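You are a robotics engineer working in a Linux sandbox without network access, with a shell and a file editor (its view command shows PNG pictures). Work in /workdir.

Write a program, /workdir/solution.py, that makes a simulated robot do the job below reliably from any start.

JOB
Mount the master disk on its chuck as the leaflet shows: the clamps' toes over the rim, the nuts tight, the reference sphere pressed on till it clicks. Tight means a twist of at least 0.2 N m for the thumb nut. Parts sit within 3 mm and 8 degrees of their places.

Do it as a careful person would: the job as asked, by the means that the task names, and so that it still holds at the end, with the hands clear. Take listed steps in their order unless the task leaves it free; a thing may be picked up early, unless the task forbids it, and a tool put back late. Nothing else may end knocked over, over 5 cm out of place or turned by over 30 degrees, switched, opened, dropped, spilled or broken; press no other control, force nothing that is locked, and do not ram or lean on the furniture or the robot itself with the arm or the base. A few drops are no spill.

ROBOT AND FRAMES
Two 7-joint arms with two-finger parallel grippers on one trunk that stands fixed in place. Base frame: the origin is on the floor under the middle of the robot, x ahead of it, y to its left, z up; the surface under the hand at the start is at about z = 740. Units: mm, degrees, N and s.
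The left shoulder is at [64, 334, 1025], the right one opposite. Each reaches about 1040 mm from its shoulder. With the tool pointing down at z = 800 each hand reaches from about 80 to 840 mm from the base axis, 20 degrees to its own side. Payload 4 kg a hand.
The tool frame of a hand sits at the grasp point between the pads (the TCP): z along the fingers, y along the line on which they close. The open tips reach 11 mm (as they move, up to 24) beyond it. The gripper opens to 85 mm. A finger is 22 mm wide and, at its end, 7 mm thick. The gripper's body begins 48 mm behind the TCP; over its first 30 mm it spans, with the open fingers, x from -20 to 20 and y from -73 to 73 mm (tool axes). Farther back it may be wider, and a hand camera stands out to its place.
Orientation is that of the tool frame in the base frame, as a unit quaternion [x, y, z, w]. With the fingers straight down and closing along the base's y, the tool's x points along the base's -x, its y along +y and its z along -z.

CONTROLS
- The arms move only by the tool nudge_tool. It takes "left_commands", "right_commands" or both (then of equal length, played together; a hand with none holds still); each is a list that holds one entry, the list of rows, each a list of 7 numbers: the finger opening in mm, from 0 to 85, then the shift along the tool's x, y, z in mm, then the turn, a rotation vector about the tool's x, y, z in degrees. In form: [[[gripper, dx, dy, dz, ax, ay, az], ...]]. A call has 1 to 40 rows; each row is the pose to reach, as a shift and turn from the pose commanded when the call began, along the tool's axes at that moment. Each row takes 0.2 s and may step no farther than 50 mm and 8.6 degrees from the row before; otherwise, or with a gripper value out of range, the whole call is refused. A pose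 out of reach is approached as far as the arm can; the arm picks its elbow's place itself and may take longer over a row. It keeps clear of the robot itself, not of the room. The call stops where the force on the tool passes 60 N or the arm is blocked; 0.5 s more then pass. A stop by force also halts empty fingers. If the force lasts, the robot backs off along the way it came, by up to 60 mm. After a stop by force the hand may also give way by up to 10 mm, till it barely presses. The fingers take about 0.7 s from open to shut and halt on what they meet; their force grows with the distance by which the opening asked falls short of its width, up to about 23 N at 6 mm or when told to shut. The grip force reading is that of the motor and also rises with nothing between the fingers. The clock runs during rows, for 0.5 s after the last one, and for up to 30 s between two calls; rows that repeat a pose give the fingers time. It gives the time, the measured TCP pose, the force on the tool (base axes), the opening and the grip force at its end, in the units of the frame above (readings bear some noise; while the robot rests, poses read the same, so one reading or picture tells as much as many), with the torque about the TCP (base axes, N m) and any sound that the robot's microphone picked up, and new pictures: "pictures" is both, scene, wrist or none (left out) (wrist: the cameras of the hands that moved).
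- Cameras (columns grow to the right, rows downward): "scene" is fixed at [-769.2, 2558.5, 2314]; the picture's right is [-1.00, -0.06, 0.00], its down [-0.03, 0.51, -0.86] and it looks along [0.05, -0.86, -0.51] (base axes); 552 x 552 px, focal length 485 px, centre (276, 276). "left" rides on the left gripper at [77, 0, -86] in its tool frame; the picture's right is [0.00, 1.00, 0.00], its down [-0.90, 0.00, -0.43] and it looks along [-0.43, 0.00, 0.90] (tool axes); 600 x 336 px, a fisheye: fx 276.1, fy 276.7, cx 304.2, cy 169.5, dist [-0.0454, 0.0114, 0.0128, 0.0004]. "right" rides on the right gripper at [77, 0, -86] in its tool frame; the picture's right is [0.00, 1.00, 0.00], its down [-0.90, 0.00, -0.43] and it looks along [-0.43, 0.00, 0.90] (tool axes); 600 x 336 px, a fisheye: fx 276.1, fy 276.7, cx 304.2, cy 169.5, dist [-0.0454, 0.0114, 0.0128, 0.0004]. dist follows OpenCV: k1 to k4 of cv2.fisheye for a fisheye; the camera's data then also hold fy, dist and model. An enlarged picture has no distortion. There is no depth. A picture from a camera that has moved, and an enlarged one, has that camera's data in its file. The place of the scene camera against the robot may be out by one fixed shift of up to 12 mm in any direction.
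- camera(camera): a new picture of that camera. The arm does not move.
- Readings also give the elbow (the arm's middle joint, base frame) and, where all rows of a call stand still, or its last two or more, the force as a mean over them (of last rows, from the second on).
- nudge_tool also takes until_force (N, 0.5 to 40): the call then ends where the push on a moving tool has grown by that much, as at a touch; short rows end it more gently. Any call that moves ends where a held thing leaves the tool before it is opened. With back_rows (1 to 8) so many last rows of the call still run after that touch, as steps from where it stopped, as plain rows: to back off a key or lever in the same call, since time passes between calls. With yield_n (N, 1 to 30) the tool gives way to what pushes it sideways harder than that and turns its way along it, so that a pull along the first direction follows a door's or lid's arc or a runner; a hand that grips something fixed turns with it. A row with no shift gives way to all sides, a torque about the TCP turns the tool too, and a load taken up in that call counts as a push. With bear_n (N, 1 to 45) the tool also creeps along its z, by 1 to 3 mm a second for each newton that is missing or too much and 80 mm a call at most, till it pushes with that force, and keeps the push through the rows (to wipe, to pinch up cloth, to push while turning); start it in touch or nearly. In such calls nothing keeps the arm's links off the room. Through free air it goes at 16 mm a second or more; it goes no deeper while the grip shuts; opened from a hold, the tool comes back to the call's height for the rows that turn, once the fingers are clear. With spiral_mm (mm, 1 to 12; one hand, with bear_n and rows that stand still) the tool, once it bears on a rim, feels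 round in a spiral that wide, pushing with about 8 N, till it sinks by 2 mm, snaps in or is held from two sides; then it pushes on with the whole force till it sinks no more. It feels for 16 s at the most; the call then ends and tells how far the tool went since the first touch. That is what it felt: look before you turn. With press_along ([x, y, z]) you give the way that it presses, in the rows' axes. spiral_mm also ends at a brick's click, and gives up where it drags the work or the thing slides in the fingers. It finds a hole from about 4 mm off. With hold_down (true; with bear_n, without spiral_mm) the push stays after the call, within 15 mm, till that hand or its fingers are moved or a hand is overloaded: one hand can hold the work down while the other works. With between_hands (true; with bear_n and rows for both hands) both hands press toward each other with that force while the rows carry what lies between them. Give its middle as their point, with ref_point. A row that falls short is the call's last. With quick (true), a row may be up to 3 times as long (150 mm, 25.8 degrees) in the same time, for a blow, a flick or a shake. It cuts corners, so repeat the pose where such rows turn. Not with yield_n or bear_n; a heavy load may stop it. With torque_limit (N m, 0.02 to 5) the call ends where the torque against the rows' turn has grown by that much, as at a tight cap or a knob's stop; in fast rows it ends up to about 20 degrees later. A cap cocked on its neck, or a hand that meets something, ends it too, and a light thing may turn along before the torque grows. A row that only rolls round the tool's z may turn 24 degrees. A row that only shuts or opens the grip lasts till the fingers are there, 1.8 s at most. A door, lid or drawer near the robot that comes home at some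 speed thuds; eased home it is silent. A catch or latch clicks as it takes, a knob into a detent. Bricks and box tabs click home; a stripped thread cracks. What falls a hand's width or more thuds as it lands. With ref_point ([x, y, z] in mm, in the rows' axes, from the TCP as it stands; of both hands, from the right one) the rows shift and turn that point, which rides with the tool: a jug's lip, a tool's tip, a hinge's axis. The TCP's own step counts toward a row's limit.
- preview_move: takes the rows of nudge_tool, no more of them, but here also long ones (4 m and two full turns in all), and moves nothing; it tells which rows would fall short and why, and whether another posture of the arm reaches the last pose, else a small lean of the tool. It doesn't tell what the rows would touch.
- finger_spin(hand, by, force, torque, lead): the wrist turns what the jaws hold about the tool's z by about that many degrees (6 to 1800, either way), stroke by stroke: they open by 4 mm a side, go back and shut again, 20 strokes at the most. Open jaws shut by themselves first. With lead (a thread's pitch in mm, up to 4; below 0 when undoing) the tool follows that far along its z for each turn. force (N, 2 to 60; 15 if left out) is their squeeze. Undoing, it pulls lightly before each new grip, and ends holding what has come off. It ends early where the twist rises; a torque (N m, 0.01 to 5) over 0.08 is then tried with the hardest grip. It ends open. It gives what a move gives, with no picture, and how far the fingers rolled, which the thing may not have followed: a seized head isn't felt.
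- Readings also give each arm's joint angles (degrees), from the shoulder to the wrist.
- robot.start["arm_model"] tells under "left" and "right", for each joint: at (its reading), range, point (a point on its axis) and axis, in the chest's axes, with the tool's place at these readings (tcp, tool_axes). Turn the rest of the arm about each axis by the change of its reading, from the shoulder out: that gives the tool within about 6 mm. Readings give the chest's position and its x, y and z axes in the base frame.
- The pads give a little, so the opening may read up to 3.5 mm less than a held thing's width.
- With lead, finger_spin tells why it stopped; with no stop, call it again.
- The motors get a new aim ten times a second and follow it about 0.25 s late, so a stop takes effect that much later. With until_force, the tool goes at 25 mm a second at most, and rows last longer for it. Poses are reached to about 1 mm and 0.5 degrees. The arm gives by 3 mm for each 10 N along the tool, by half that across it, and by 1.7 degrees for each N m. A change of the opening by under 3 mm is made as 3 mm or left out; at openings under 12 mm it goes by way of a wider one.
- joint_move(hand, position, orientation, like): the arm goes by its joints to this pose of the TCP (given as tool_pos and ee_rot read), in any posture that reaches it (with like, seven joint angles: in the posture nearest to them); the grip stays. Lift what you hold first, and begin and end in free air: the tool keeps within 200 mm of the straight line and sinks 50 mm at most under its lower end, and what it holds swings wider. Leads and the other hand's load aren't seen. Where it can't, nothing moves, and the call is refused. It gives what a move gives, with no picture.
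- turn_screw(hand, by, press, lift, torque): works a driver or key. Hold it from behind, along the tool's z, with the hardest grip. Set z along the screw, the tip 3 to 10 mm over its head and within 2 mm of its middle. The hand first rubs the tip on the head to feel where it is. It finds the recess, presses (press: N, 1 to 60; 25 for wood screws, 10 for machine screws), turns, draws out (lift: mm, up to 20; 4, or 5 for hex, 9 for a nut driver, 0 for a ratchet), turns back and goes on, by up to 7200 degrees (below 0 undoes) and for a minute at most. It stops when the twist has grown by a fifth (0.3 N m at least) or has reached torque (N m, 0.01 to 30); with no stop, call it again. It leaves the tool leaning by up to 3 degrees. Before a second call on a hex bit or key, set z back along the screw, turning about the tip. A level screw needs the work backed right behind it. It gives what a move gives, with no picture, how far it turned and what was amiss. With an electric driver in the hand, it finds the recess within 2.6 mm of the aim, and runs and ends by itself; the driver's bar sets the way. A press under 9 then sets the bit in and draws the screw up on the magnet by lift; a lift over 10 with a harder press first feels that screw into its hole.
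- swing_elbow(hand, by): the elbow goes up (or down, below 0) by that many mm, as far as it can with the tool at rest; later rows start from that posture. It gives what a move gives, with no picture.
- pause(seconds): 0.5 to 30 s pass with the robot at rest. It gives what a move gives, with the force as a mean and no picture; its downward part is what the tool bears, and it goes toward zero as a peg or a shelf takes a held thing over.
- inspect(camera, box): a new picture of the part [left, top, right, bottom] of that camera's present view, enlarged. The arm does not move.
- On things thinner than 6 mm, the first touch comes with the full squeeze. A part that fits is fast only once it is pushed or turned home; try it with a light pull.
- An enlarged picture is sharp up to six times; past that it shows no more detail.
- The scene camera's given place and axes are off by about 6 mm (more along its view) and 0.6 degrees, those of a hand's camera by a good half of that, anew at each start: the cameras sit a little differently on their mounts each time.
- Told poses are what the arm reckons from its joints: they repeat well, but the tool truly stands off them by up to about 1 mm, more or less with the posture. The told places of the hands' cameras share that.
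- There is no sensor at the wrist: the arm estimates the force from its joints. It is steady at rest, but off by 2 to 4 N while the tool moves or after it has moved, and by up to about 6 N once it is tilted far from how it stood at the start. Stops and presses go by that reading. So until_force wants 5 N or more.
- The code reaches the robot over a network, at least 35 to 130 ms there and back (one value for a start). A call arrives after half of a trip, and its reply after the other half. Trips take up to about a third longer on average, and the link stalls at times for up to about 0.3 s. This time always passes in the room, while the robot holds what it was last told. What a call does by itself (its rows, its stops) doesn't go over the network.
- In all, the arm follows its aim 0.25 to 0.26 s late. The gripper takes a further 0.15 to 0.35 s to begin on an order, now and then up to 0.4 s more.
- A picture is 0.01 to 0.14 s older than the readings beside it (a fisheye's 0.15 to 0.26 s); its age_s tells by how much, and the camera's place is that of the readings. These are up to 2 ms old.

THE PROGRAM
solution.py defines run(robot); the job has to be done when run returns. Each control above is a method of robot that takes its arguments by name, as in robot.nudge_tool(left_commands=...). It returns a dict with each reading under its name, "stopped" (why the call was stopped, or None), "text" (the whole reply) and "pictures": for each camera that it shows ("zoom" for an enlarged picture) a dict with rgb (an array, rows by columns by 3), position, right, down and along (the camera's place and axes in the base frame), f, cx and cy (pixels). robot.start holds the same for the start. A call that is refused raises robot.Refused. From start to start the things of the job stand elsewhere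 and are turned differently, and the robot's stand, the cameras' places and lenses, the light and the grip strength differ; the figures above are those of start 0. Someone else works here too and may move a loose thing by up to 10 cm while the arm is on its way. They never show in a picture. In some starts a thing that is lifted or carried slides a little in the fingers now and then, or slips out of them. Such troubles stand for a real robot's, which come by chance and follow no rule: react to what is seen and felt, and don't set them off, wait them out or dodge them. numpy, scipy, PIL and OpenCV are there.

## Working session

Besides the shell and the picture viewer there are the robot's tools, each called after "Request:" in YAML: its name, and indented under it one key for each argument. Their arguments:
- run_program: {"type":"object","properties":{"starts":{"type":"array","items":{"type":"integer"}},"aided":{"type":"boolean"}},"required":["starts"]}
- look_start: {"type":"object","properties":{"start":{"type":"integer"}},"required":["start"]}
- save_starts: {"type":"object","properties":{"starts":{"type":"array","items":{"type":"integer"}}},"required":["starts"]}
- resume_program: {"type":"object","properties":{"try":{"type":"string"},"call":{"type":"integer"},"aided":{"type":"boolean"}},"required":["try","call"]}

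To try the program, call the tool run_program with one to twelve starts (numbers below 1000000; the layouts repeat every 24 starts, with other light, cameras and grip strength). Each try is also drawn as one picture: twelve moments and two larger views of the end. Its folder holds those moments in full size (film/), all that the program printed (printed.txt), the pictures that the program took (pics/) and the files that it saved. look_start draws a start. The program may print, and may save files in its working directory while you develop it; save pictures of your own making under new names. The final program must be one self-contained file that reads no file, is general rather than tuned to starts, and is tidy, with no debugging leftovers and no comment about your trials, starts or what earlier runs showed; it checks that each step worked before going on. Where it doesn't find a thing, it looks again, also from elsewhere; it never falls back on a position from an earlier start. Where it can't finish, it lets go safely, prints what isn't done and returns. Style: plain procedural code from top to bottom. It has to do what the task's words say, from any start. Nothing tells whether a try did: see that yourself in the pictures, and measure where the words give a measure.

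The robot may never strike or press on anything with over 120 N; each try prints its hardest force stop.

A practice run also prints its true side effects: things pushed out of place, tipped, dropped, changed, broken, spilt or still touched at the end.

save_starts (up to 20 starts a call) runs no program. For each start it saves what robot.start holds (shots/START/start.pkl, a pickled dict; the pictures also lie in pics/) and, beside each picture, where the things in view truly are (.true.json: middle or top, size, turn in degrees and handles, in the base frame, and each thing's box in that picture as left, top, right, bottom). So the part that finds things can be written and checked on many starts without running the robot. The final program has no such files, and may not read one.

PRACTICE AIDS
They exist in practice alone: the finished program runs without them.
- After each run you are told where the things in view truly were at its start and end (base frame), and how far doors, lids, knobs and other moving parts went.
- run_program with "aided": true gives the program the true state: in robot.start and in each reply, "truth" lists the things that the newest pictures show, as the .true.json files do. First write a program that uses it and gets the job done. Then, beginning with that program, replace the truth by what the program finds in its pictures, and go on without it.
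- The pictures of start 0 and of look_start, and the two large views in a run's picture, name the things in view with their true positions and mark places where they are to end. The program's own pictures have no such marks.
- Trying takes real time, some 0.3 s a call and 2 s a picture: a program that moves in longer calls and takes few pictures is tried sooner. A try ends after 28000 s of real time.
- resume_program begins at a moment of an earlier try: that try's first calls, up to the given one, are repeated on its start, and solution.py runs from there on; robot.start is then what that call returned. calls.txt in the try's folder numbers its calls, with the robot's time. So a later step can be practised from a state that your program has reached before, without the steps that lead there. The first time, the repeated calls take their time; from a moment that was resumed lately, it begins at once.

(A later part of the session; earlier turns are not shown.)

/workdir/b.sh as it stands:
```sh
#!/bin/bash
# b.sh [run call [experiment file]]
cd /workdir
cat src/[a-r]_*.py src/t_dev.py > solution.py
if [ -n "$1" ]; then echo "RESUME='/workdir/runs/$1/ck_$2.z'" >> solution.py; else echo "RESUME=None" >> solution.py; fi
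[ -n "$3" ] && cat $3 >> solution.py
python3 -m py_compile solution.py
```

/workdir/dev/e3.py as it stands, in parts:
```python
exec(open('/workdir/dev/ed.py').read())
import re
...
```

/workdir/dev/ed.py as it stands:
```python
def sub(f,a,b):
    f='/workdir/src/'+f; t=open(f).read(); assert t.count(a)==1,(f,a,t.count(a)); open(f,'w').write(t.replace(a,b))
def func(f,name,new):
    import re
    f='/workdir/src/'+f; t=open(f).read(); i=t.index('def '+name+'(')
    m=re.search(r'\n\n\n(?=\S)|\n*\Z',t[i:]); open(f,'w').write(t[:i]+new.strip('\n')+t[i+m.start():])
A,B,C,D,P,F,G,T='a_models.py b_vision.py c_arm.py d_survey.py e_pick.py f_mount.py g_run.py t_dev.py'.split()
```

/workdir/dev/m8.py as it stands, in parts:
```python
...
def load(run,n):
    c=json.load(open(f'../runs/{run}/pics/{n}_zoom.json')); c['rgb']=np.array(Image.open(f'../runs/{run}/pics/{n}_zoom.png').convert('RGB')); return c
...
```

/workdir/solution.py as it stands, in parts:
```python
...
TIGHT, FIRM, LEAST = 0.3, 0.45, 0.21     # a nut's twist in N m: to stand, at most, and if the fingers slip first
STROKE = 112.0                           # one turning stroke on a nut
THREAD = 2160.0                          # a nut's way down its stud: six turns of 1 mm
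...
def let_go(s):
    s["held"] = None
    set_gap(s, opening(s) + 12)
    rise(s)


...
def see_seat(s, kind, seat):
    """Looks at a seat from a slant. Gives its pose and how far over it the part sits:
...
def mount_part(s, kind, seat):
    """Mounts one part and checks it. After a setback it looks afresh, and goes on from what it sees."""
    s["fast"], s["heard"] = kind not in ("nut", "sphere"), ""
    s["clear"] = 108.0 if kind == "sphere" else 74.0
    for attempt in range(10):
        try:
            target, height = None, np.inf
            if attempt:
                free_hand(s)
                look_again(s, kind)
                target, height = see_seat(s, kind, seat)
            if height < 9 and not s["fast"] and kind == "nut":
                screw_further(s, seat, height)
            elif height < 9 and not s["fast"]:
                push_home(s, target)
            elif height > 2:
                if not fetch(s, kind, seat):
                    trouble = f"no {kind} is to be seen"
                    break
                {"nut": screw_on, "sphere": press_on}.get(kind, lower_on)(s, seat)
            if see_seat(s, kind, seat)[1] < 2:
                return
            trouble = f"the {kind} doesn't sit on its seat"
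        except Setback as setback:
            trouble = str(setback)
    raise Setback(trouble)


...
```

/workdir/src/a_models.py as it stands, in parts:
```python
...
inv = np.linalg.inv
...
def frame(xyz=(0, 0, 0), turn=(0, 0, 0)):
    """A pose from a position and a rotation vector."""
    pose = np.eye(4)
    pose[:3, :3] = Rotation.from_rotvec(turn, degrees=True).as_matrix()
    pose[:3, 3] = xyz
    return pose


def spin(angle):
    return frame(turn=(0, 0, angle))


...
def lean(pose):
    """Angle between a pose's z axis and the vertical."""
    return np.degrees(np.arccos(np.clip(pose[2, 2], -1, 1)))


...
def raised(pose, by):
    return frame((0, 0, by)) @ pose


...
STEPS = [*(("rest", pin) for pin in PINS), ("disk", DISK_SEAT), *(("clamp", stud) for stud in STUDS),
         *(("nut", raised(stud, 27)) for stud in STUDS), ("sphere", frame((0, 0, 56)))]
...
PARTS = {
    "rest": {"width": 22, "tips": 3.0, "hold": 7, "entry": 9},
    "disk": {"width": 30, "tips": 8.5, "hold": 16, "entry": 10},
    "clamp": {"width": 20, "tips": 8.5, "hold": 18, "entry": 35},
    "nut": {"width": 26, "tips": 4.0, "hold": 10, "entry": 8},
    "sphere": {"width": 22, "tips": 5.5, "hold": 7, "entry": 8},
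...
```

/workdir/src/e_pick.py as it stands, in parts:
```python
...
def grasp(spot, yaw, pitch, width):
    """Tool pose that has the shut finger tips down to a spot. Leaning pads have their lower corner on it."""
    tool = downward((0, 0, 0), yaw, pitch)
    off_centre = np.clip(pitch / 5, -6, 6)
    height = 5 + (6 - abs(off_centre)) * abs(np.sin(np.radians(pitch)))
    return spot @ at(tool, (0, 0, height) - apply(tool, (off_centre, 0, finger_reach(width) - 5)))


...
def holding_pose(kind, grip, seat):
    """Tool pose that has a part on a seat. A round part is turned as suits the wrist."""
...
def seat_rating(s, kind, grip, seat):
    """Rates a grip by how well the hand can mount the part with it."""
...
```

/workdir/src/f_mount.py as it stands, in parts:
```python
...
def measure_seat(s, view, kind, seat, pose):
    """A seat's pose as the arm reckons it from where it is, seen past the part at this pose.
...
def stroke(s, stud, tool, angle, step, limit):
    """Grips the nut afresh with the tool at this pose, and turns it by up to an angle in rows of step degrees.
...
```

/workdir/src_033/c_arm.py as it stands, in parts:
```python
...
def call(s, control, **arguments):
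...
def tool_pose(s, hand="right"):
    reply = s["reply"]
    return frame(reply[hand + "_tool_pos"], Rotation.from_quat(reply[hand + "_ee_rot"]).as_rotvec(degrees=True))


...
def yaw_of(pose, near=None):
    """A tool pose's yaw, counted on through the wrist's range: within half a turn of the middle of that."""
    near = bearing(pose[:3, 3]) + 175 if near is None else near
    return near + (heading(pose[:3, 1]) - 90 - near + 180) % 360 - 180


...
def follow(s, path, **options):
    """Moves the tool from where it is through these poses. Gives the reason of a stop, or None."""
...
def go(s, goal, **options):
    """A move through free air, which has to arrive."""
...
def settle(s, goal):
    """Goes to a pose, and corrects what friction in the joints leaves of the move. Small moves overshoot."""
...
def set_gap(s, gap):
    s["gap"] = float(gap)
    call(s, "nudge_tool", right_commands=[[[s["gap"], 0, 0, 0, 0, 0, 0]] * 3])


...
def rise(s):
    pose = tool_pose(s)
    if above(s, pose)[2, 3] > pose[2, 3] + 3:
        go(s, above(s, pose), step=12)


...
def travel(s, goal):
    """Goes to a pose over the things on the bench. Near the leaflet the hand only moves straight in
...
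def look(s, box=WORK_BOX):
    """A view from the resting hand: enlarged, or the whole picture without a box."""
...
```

View /workdir/runs/034_start24/film.png

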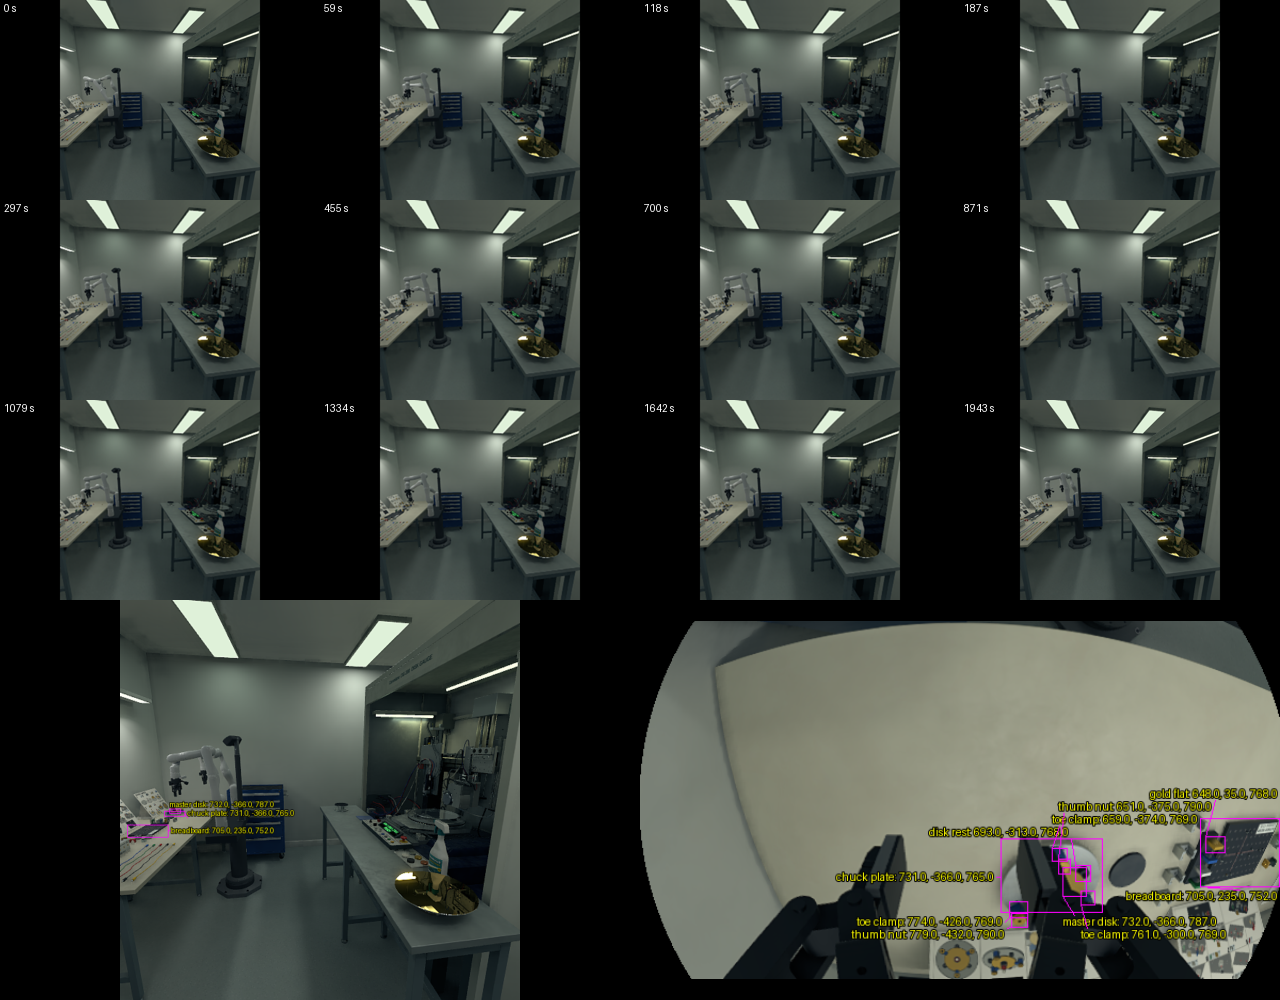

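```bash
cd /workdir && ls runs/034_start32 | tr '\n' ' '; grep -E "^NUT|^SPH" runs/034_start32/log.txt; cat src/t_tq.py | head -30
cat > dev/x7.py <<'EOF'
def experiment(s):
    seat=STEPS[7][1]; s['clear']=74.
    pinch, stud = frame((0, 0, PARTS["nut"]["tips"])), s["plate"] @ seat
    grips = [inv(grasp(pinch, 0, pitch, 26)) for pitch in (0, 10, -10, 18, -18)]
    grip = max(grips, key=lambda grip: seat_rating(s, "nut", grip, seat) + lean(grip) / 6)
    set_gap(s,35); travel(s, raised(holding_pose("nut", grip, stud), 30))
    stud = measure_seat(s, look(s), "nut", seat, stud); home=raised(holding_pose("nut", grip, stud),0.5)
    settle(s,home)
    def nut():
        r=s['robot'].camera(camera='right')
        t=[t for t in r['truth'] if 'nut' in str(t.get('name',t)) and np.linalg.norm(np.array(t['middle'][:2])-stud[:2,3])<10]
        return [{k:v for k,v in x.items() if k.startswith(('turn','middle'))} for x in t]
    def sweep(name,gap,angles):
        set_gap(s,35); go(s,stud@spin(8 if angles[0]>0 else -8)@inv(stud)@home); go(s,home); set_gap(s,gap); out=[]
        call(s,'pause',seconds=0.6); out.append(round(s['reply']['right_ft_torque'][2],2))
        for a in angles:
            follow(s,[stud@spin(-a)@inv(stud)@home]*2); out.append((round(yaw_of(home)-yaw_of(tool_pose(s),yaw_of(home)),1),round(s['reply']['right_ft_torque'][2],2)))
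        print(name,'grip',s['reply']['right_grip_force'],out,nut())
    print(nut())
    sweep('open ccw',35,[-2,-4,-6,-8,-10,-13,-16,-20])
    sweep('open cw',35,[2,4,6,8,10,13,16,20])
    sweep('shut cw',0,[2,4,6,8,10,13,16,20])
    sweep('shut ccw',0,[-1,-2,-3,-4,-6,-8,-10,-13,-16,-20])
EOF
N=$(grep -E "^NUT 8" runs/034_start32/log.txt | awk '{print $4}'); echo $N; ./b.sh 034_start32 $N dev/x7.py; python3 -c "
import json,glob;print(json.load(open(sorted(glob.glob('shots/*/pics/*right.true.json'))[0]))[:1] if isinstance(json.load(open(sorted(glob.glob('shots/*/pics/*right.true.json'))[0])),list) else str(json.load(open(sorted(glob.glob('shots/*/pics/*right.true.json'))[0])))[:400])"
```

```text
calls.txt ck_116.z ck_144.z ck_172.z ck_201.z ck_247.z ck_367.z ck_38.z ck_531.z ck_65.z ck_704.z ck_91.z film film.png log.pkl log.txt pics printed.txt solution.py NUT 7 call 247
NUT 8 call 367
NUT 9 call 531
SPHERE 10 call 704
def nut(robot):
    t=robot.camera(camera='right')['truth']
    t=[x for x in t if 'nut' in str(x.get('name',x))]
    return min(t,key=lambda x:abs(x['centre'][2]-790))
def run(robot):
    s=begin2(robot)
    print(nut(robot))
    set_gap(s,0)
    print('gripped',opening(s),s['reply']['right_grip_force'],{k:v for k,v in nut(robot).items() if k in('yaw','centre')})
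    y0=present_yaw(s)
    for k,lim in enumerate([0.1,0.1,0.15,0.2,0.25,0.3,0.4,0.5]):
        call(s,'nudge_tool',right_commands=[[[0,0,0,0,0,0,a] for a in range(1,16)]],torque_limit=lim)
        r=s['reply']
        print(lim,round(present_yaw(s)-y0,1),r['right_ft_torque'],r['right_force'],(r['stopped'] or '')[:90],{k:v for k,v in nut(robot).items() if k in('yaw','centre')})
        set_gap(s,34); set_gap(s,0)
    set_gap(s,40)
def begin2(robot):
    return {"robot": robot, "reply": robot.start, "gap": 38.4}
367
{'time_s': 0.0, 'things': [{'name': 'chuck plate', 'centre': [731.0, -366.0, 765.0], 'size': [200.0, 200.0, 50.0], 'yaw': 96.0, 'tilt': 0, 'foot_top_z': [740.0, 790.0], 'box': [336, 200, 431, 279]}, {'name': 'disk rest', 'centre': [471.0, -362.0, 752.0], 'size': [22.0, 22.0, 24.0], 'yaw': 180.0, 'tilt': 0, 'foot_top_z': [740.0, 764.0], 'box': [401, 112, 416, 128]}, {'name': 'disk rest', 'centre': 
```

```bash
cd /workdir && sed -i "s/t\['middle'\]/t['centre']/; s/k.startswith(('turn','middle'))/k in('yaw','centre')/" dev/x7.py && ./b.sh 034_start32 367 dev/x7.py
```

```text
(no output)
```

Request:
resume_program:
  try: "034_start32"
  call: 367
  aided: true

```text
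start 32: the program ran to its end; ended at 815 s after 66 calls; force stops 0; side effects: dc nut1 is still touched; picture: runs/035_start32/film.png
truly, at the start (base frame, mm): chuck plate middle [666.0, -357.0, 765.0], turned -88.0 degrees; disk rest middle [456.0, -348.0, 752.0], turned -75.0 degrees; disk rest middle [451.0, -246.0, 752.0], turned 100.0 degrees; disk rest middle [509.0, -536.0, 752.0], turned -60.0 degrees; master disk middle [672.0, -166.0, 765.0], turned -5.0 degrees; toe clamp middle [706.0, -558.0, 753.0], turned -10.0 degrees; toe clamp middle [567.0, -568.0, 753.0], turned -77.0 degrees; toe clamp middle [701.0, -509.0, 753.0], turned 88.0 degrees; thumb nut middle [509.0, -414.0, 747.0], turned 122.0 degrees; thumb nut middle [476.0, -642.0, 747.0], turned -58.0 degrees; thumb nut middle [749.0, -604.0, 747.0], turned 11.0 degrees; reference sphere middle [695.0, -696.0, 750.0], turned -132.0 degrees; slotted holder middle [550.0, -50.0, 757.0], turned -90.0 degrees; gold flat middle [598.0, 35.0, 768.0], turned -90.0 degrees; slotted holder middle [620.0, -50.0, 757.0], turned -90.0 degrees; blue lens middle [636.0, 35.0, 768.0], turned -90.0 degrees
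truly, at the end (base frame, mm): chuck plate middle [666.0, -357.0, 765.0], turned -88.0 degrees; disk rest middle [701.0, -412.0, 768.0], turned -77.0 degrees; disk rest middle [697.0, -299.0, 768.0], turned 93.0 degrees; disk rest middle [601.0, -359.0, 768.0], turned -43.0 degrees; master disk middle [667.0, -357.0, 787.0], turned -17.0 degrees; toe clamp middle [628.0, -296.0, 769.0], turned 122.0 degrees; toe clamp middle [739.0, -355.0, 769.0], turned 2.0 degrees; toe clamp middle [632.0, -420.0, 769.0], turned -118.0 degrees; thumb nut middle [509.0, -414.0, 747.0], turned 122.0 degrees; thumb nut middle [747.0, -354.0, 790.0], turned 149.0 degrees; thumb nut middle [749.0, -604.0, 747.0], turned 11.0 degrees; reference sphere middle [695.0, -696.0, 750.0], turned -132.0 degrees; leaflet middle [898.0, -372.0, 873.0], turned -91.0 degrees; disk pad middle [642.0, -184.0, 744.0], turned 86.0 degrees; slotted holder middle [760.0, -50.0, 757.0], turned -90.0 degrees; slotted holder middle [690.0, -50.0, 757.0], turned -90.0 degrees
[{'centre': [747.0, -354.0, 790.0], 'yaw': 142.0}]
open ccw grip 0.0 [-0.08, (np.float64(-1.8), -0.15), (np.float64(-4.6), -0.09), (np.float64(-5.5), -0.11), (np.float64(-8.4), -0.1), (np.float64(-9.8), 0.0), (np.float64(-12.9), -0.2), (np.float64(-16.1), -0.12), (np.float64(-19.9), -0.01)] [{'centre': [747.0, -354.0, 790.0], 'yaw': 142.0}]
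open cw grip 0.0 [0.03, (np.float64(1.9), 0.06), (np.float64(4.1), 0.02), (np.float64(5.9), -0.01), (np.float64(8.2), -0.05), (np.float64(9.7), 0.0), (np.float64(13.3), -0.05), (np.float64(16.0), -0.11), (np.float64(19.8), -0.01)] [{'centre': [747.0, -354.0, 790.0], 'yaw': 142.0}]
shut cw grip 20.9 [0.08, (np.float64(1.8), 0.17), (np.float64(4.2), 0.14), (np.float64(6.1), 0.16), (np.float64(8.1), 0.11), (np.float64(9.7), 0.07), (np.float64(12.9), 0.03), (np.float64(16.2), 0.17), (np.float64(19.7), 0.24)] [{'centre': [747.0, -354.0, 790.0], 'yaw': 142.0}]
shut ccw grip 20.5 [0.02, (np.float64(-0.8), -0.11), (np.float64(-2.2), -0.01), (np.float64(-2.6), -0.02), (np.float64(-4.2), -0.15), (np.float64(-6.2), -0.11), (np.float64(-8.2), -0.11), (np.float64(-9.9), -0.13), (np.float64(-12.7), -0.24), (np.float64(-16.1), -0.24), (np.float64(-20.2), -0.18)] [{'centre': [747.0, -354.0, 790.0], 'yaw': 149.0}]
```

```bash
cd /workdir; grep -l "torque_limit=lim\|finger_spin" runs/*/solution.py | head -20; for f in $(grep -l "torque_limit=lim)" runs/*/solution.py | head -6); do d=$(dirname $f); if ! grep -q "def screw_down" $f || grep -q "for k,lim" $f; then echo "== $d"; cut -c1-220 $d/printed.txt | tail -14; fi; done; ls dev
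```

```text
runs/014_start1/solution.py
runs/015_start0/solution.py
runs/015_start1/solution.py
runs/015_start4/solution.py
runs/017_start4/solution.py
runs/018_start4/solution.py
runs/019_start1/solution.py
runs/019_start4/solution.py
runs/020_start4/solution.py
runs/021_start4/solution.py
runs/022_start4/solution.py
runs/023_start0/solution.py
runs/023_start1/solution.py
runs/023_start11/solution.py
runs/023_start2/solution.py
runs/023_start3/solution.py
runs/023_start5/solution.py
runs/023_start6/solution.py
runs/023_start8/solution.py
runs/024_start8/solution.py
== runs/017_start4
Traceback (most recent call last):
  File "solution.py", line 888, in run
    print(nut(robot))
          ~~~^^^^^^^
  File "solution.py", line 885, in nut
    return min(t,key=lambda x:abs(x['middle'][2]-790))
  File "solution.py", line 885, in <lambda>
    return min(t,key=lambda x:abs(x['middle'][2]-790))
                                  ~^^^^^^^^^^
KeyError: 'middle'
== runs/018_start4
{'name': 'thumb nut', 'centre': [625.0, -348.0, 790.0], 'size': [26.0, 26.0, 15.0], 'yaw': -26.0, 'tilt': 0, 'foot_top_z': [783.0, 798.0]}
gripped 25.2 30.8 {'centre': [625.0, -348.0, 790.0], 'yaw': -26.0}
0.1 -0.3 [-0.18, -0.17, -0.1] [-0.2, 0.1, -0.7] stopped in row 2 (right hand): the torque grew by the amount asked; the commanded pose is  {'centre': [625.0, -348.0, 790.0], 'yaw': -26.0}
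0.1 -0.5 [-0.33, -0.11, -0.06] [-1.6, 1.3, 0.6] stopped in row 2 (right hand): the torque grew by the amount asked; the commanded pose is  {'centre': [625.0, -348.0, 790.0], 'yaw': -26.0}
0.15 -0.6 [-0.34, -0.13, -0.25] [-1.2, 1.4, 0.8] stopped in row 3 (right hand): the torque grew by the amount asked; the commanded pose is  {'centre': [625.0, -348.0, 790.0], 'yaw': -26.0}
0.2 -1.1 [-0.3, 0.0, -0.2] [-0.5, 1.2, 1.1] stopped in row 3 (right hand): the torque grew by the amount asked; the commanded pose is  {'centre': [625.0, -348.0, 790.0], 'yaw': -26.0}
0.25 -0.9 [-0.25, -0.24, -0.15] [0.3, 0.7, 0.1] stopped in row 2 (right hand): the torque grew by the amount asked; the commanded pose is  {'centre': [625.0, -348.0, 790.0], 'yaw': -26.0}
0.3 -1.9 [-0.26, -0.09, -0.08] [-0.4, 0.8, 1.1] stopped in row 3 (right hand): the torque grew by the amount asked; the commanded pose is  {'centre': [625.0, -348.0, 790.0], 'yaw': -26.0}
0.4 -3.1 [-0.12, -0.09, -0.07] [0.6, -0.2, 0.0] stopped in row 3 (right hand): the torque grew by the amount asked; the commanded pose is  {'centre': [625.0, -348.0, 790.0], 'yaw': -26.0}
0.5 -17.4 [-0.49, -0.17, 0.15] [0.4, 1.6, -0.5]  {'centre': [625.0, -348.0, 790.0], 'yaw': -28.0}
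== runs/022_start4
free air [(0.03, True), (0.06, True), (0.1, False), (0.15, True)]
start [66.0]
0.2 stopped in row 3 (ri [66.0] 30.7
0.25 stopped in row 3 (ri [66.0] 31.0
0.3 stopped in row 4 (ri [66.0] 31.1
0.35  [64.0] 30.8
0.4  [62.0] 31.2
0.45 stopped in row 4 (ri [62.0] 31.0
0.5 stopped in row 4 (ri [61.0] 31.0
push False [-98.57, -1.26, 26.48] [-24.9, 0.7, 2.5]
== runs/024_start8
0.2 the twist at the wrist rose to the torque asked for 1.0 2 [143.0]
0.25 None 30.0 2 [143.0]
0.3 None 30.0 1 [143.0]
0.5 None 30.0 1 [143.0]
1 0.15 stopped in row 3 (ri [143.0] 23.5
1 0.2 stopped in row 3 (ri [143.0] 23.9
1 0.25 stopped in row 6 (ri [142.0] 23.9
1 0.3 stopped in row 7 (ri [142.0] 23.4
1 0.35  [141.0] 22.9
-1 0.15 stopped in row 2 (ri [141.0] 23.8
-1 0.2 stopped in row 3 (ri [141.0] 23.5
-1 0.25 stopped in row 4 (ri [142.0] 23.3
-1 0.3 stopped in row 5 (ri [142.0] 24.0
-1 0.35  [144.0] 24.0
c1.py
c2.py
c3.py
c4.py
c5.py
c6.py
c7.py
c8.py
cal.pkl
cal0.pkl
core.py
e1.py
e2.py
e3.py
ed.py
g1.py
h1.py
lay.py
m1.py
m2.py
m3.py
m4.py
m5.py
m6.py
m7.py
m8.py
n1.py
n2.py
n3.py
n4.py
n5.py
ov.py
pf.py
q1.py
q2.py
q3.py
q4.py
r1.py
r2.py
r3.py
r4.py
r5.py
r6.py
r7.py
s1.py
s2.py
s3.py
s4.py
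viz.py
x1.py
x2.py
x3.py
x4.py
x5.py
x6.py
x7.py
```

```bash
cd /workdir && python3 - <<'EOF'
t=open('dev/x7.py').read()
t=t[:t.index("    def sweep")].replace("return [{k:v for k,v in x.items() if k in('yaw','centre')} for x in t]","return t[0]['yaw'] if t else None")
t+='''    print('start',nut())
    for lim in (0.2,0.25,0.3):
        print('slow',lim,stroke(s,stud,home,19,1,lim),nut(),s['reply']['right_grip_force'])
    for k in range(2): print('firm',stroke(s,stud,home,19,1,2),nut())
    print('mid',stroke(s,stud,home,100,6,2),nut())
    print('fast',stroke(s,stud,home,96,20,2),nut())
    set_gap(s,35); go(s,home)
    for tq in (0.2,0.23):
        r=call(s,'finger_spin',hand='right',by=20,force=60,torque=tq); print('spin',tq,r['stopped'],nut())
    for k in range(2):
        set_gap(s,35); go(s,stud@spin(-50)@inv(stud)@home); set_gap(s,0); go(s,home); print('undone',nut())
    tool=home
    for lim in (0.1,0.12,0.15,0.15,0.18,0.2,0.2,0.25,0.3,2):
        for k in range(6):
            r=stroke(s,stud,home,19,1,lim)
            if r[1] or lim==2: break
        print('again',lim,k,round(r[0],1),nut())
    set_gap(s,40); rise(s)
'''
open('dev/x7.py','w').write(t)
EOF
./b.sh 034_start32 367 dev/x7.py
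```

```text
(no output)
```

Request:
resume_program:
  try: "034_start32"
  call: 367
  aided: true

```text
start 32: the program ran to its end; ended at 975 s after 120 calls; force stops 0; side effects: none; picture: runs/036_start32/film.png
truly, at the start (base frame, mm): chuck plate middle [666.0, -357.0, 765.0], turned -88.0 degrees; disk rest middle [456.0, -348.0, 752.0], turned -75.0 degrees; disk rest middle [451.0, -246.0, 752.0], turned 100.0 degrees; disk rest middle [509.0, -536.0, 752.0], turned -60.0 degrees; master disk middle [672.0, -166.0, 765.0], turned -5.0 degrees; toe clamp middle [706.0, -558.0, 753.0], turned -10.0 degrees; toe clamp middle [567.0, -568.0, 753.0], turned -77.0 degrees; toe clamp middle [701.0, -509.0, 753.0], turned 88.0 degrees; thumb nut middle [509.0, -414.0, 747.0], turned 122.0 degrees; thumb nut middle [476.0, -642.0, 747.0], turned -58.0 degrees; thumb nut middle [749.0, -604.0, 747.0], turned 11.0 degrees; reference sphere middle [695.0, -696.0, 750.0], turned -132.0 degrees; slotted holder middle [550.0, -50.0, 757.0], turned -90.0 degrees; gold flat middle [598.0, 35.0, 768.0], turned -90.0 degrees; slotted holder middle [620.0, -50.0, 757.0], turned -90.0 degrees; blue lens middle [636.0, 35.0, 768.0], turned -90.0 degrees
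truly, at the end (base frame, mm): chuck plate middle [666.0, -357.0, 765.0], turned -88.0 degrees; disk rest middle [701.0, -412.0, 768.0], turned -77.0 degrees; disk rest middle [697.0, -299.0, 768.0], turned 93.0 degrees; disk rest middle [601.0, -359.0, 768.0], turned -43.0 degrees; master disk middle [666.0, -357.0, 787.0], turned -17.0 degrees; toe clamp middle [628.0, -296.0, 769.0], turned 122.0 degrees; toe clamp middle [739.0, -355.0, 769.0], turned 1.0 degrees; toe clamp middle [632.0, -420.0, 769.0], turned -118.0 degrees; thumb nut middle [509.0, -414.0, 747.0], turned 122.0 degrees; thumb nut middle [747.0, -354.0, 790.0], turned 143.0 degrees; thumb nut middle [749.0, -604.0, 747.0], turned 11.0 degrees; reference sphere middle [695.0, -696.0, 750.0], turned -132.0 degrees; leaflet middle [898.0, -372.0, 873.0], turned -91.0 degrees; disk pad middle [642.0, -184.0, 744.0], turned 86.0 degrees; slotted holder middle [760.0, -50.0, 757.0], turned -90.0 degrees; slotted holder middle [690.0, -50.0, 757.0], turned -90.0 degrees
start 142.0
slow 0.2 (np.float64(14.493925689213825), True) 142.0 20.4
slow 0.25 (np.float64(18.73548579167783), False) 142.0 21.1
slow 0.3 (np.float64(16.56051260612321), True) 141.0 20.7
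firm (np.float64(18.62634826981656), False) 141.0
firm (np.float64(18.626068863237435), False) 140.0
mid (np.float64(99.69800352451932), False) 140.0
fast (np.float64(95.73874706930229), False) 140.0
spin 0.2 the twist at the wrist rose to the torque asked for 139.0
spin 0.23 the twist at the wrist rose to the torque asked for 139.0
undone 140.0
undone -173.0
again 0.1 1 8.1 161.0
again 0.12 0 3.7 157.0
again 0.15 0 0.5 157.0
again 0.15 0 3.8 153.0
again 0.18 0 7.7 150.0
again 0.2 0 7.6 150.0
again 0.2 0 8.1 150.0
again 0.25 1 12.4 144.0
again 0.3 0 17.5 144.0
again 2 0 18.4 143.0
```

```bash
cd /workdir && cp -r src src_034 && cat > /tmp/e1.py <<'EOF'
exec(open('/workdir/dev/ed.py').read())
func(F,'screw_down','''
def firm_up(s, stud, tool):
    """Adds a margin to a tight nut: two firm strokes, or up to five where the fingers slip on it."""
    met = 0
    for _ in range(5):
        met += stroke(s, stud, tool, 19, 1, FIRM)[1]
        if met == 2:
            return


def screw_down(s, stud, top, total):
    """Screws a nut down stroke by stroke, slowly once it resists. top is the tool's pose at the thread's
    start, total the angle turned since. At the thread's end the nut has to stand the twist three times."""
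    s["held"], resisted, proofs = None, False, 0
    for _ in range(45):
        tool, limit = raised(top, -min(total / 360, 6.5)), TIGHT if total < THREAD + 150 else LEAST
        angle, resisted = stroke(s, stud, tool, *((19, 1) if resisted else (STROKE, 6)), limit)
        total += angle
        proofs += resisted and total > THREAD - 40
        if proofs == 3:
            firm_up(s, stud, tool)
            s["fast"] = True
            break
    let_go(s)
''')
sub(G,'''            if see_seat(s, kind, seat)[1] < 2:
                return
            trouble = f"the {kind} doesn't sit on its seat"
''','''            if see_seat(s, kind, seat)[1] < 2 and (s["fast"] or attempt > 1):
                return
            trouble = f"the {kind} doesn't sit fast on its seat"
''')
EOF
python3 /tmp/e1.py && cat src/[a-r]_*.py > solution.py && python3 -m py_compile solution.py && awk 'length>120' solution.py; wc solution.py; grep -n "^# ---" -B3 solution.py | cut -c1-90 | head -50; tail -c 200 solution.py | cat -A | tail -4
```

```text
 1327  8357 61097 solution.py
31-    """A step didn't work."""
32-
33-
34:# ---------------------------------------------------------------- geometry
--
82-HOME = downward((430, -540, BENCH + 330), 0)
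83-
84-
85:# ---------------------------------------------------------------- shapes
--
232-              prism([(38, -125), (38, -112), (65, -88), (87, -78), (103, -110), (80, -
233-
234-
235:# ---------------------------------------------------------------- measuring in pictur
--
379-    return max((refine(views, thing, guess, spread, **options) for guess in guesses), 
380-
381-
382:# ---------------------------------------------------------------- the arm
--
557-    return at(pose, point - distance * eye[:3, 2] - eye[:3, 3])
558-
559-
560:# ---------------------------------------------------------------- finding the things
--
780-    set_gap(s, 50)
781-
782-
783:# ---------------------------------------------------------------- picking up
--
1087-    raise Setback(f"the {kind} can't be taken upright")
1088-
1089-
1090:# ---------------------------------------------------------------- mounting
--
1268-    return target, abs(off[2, 3]) if there else np.inf
1269-
1270-
1271:# ---------------------------------------------------------------- the job
        free_hand(s)$
        travel(s, HOME)$
    except Setback as setback:$
        print(f"The hand isn't back, as {setback}.")$
```

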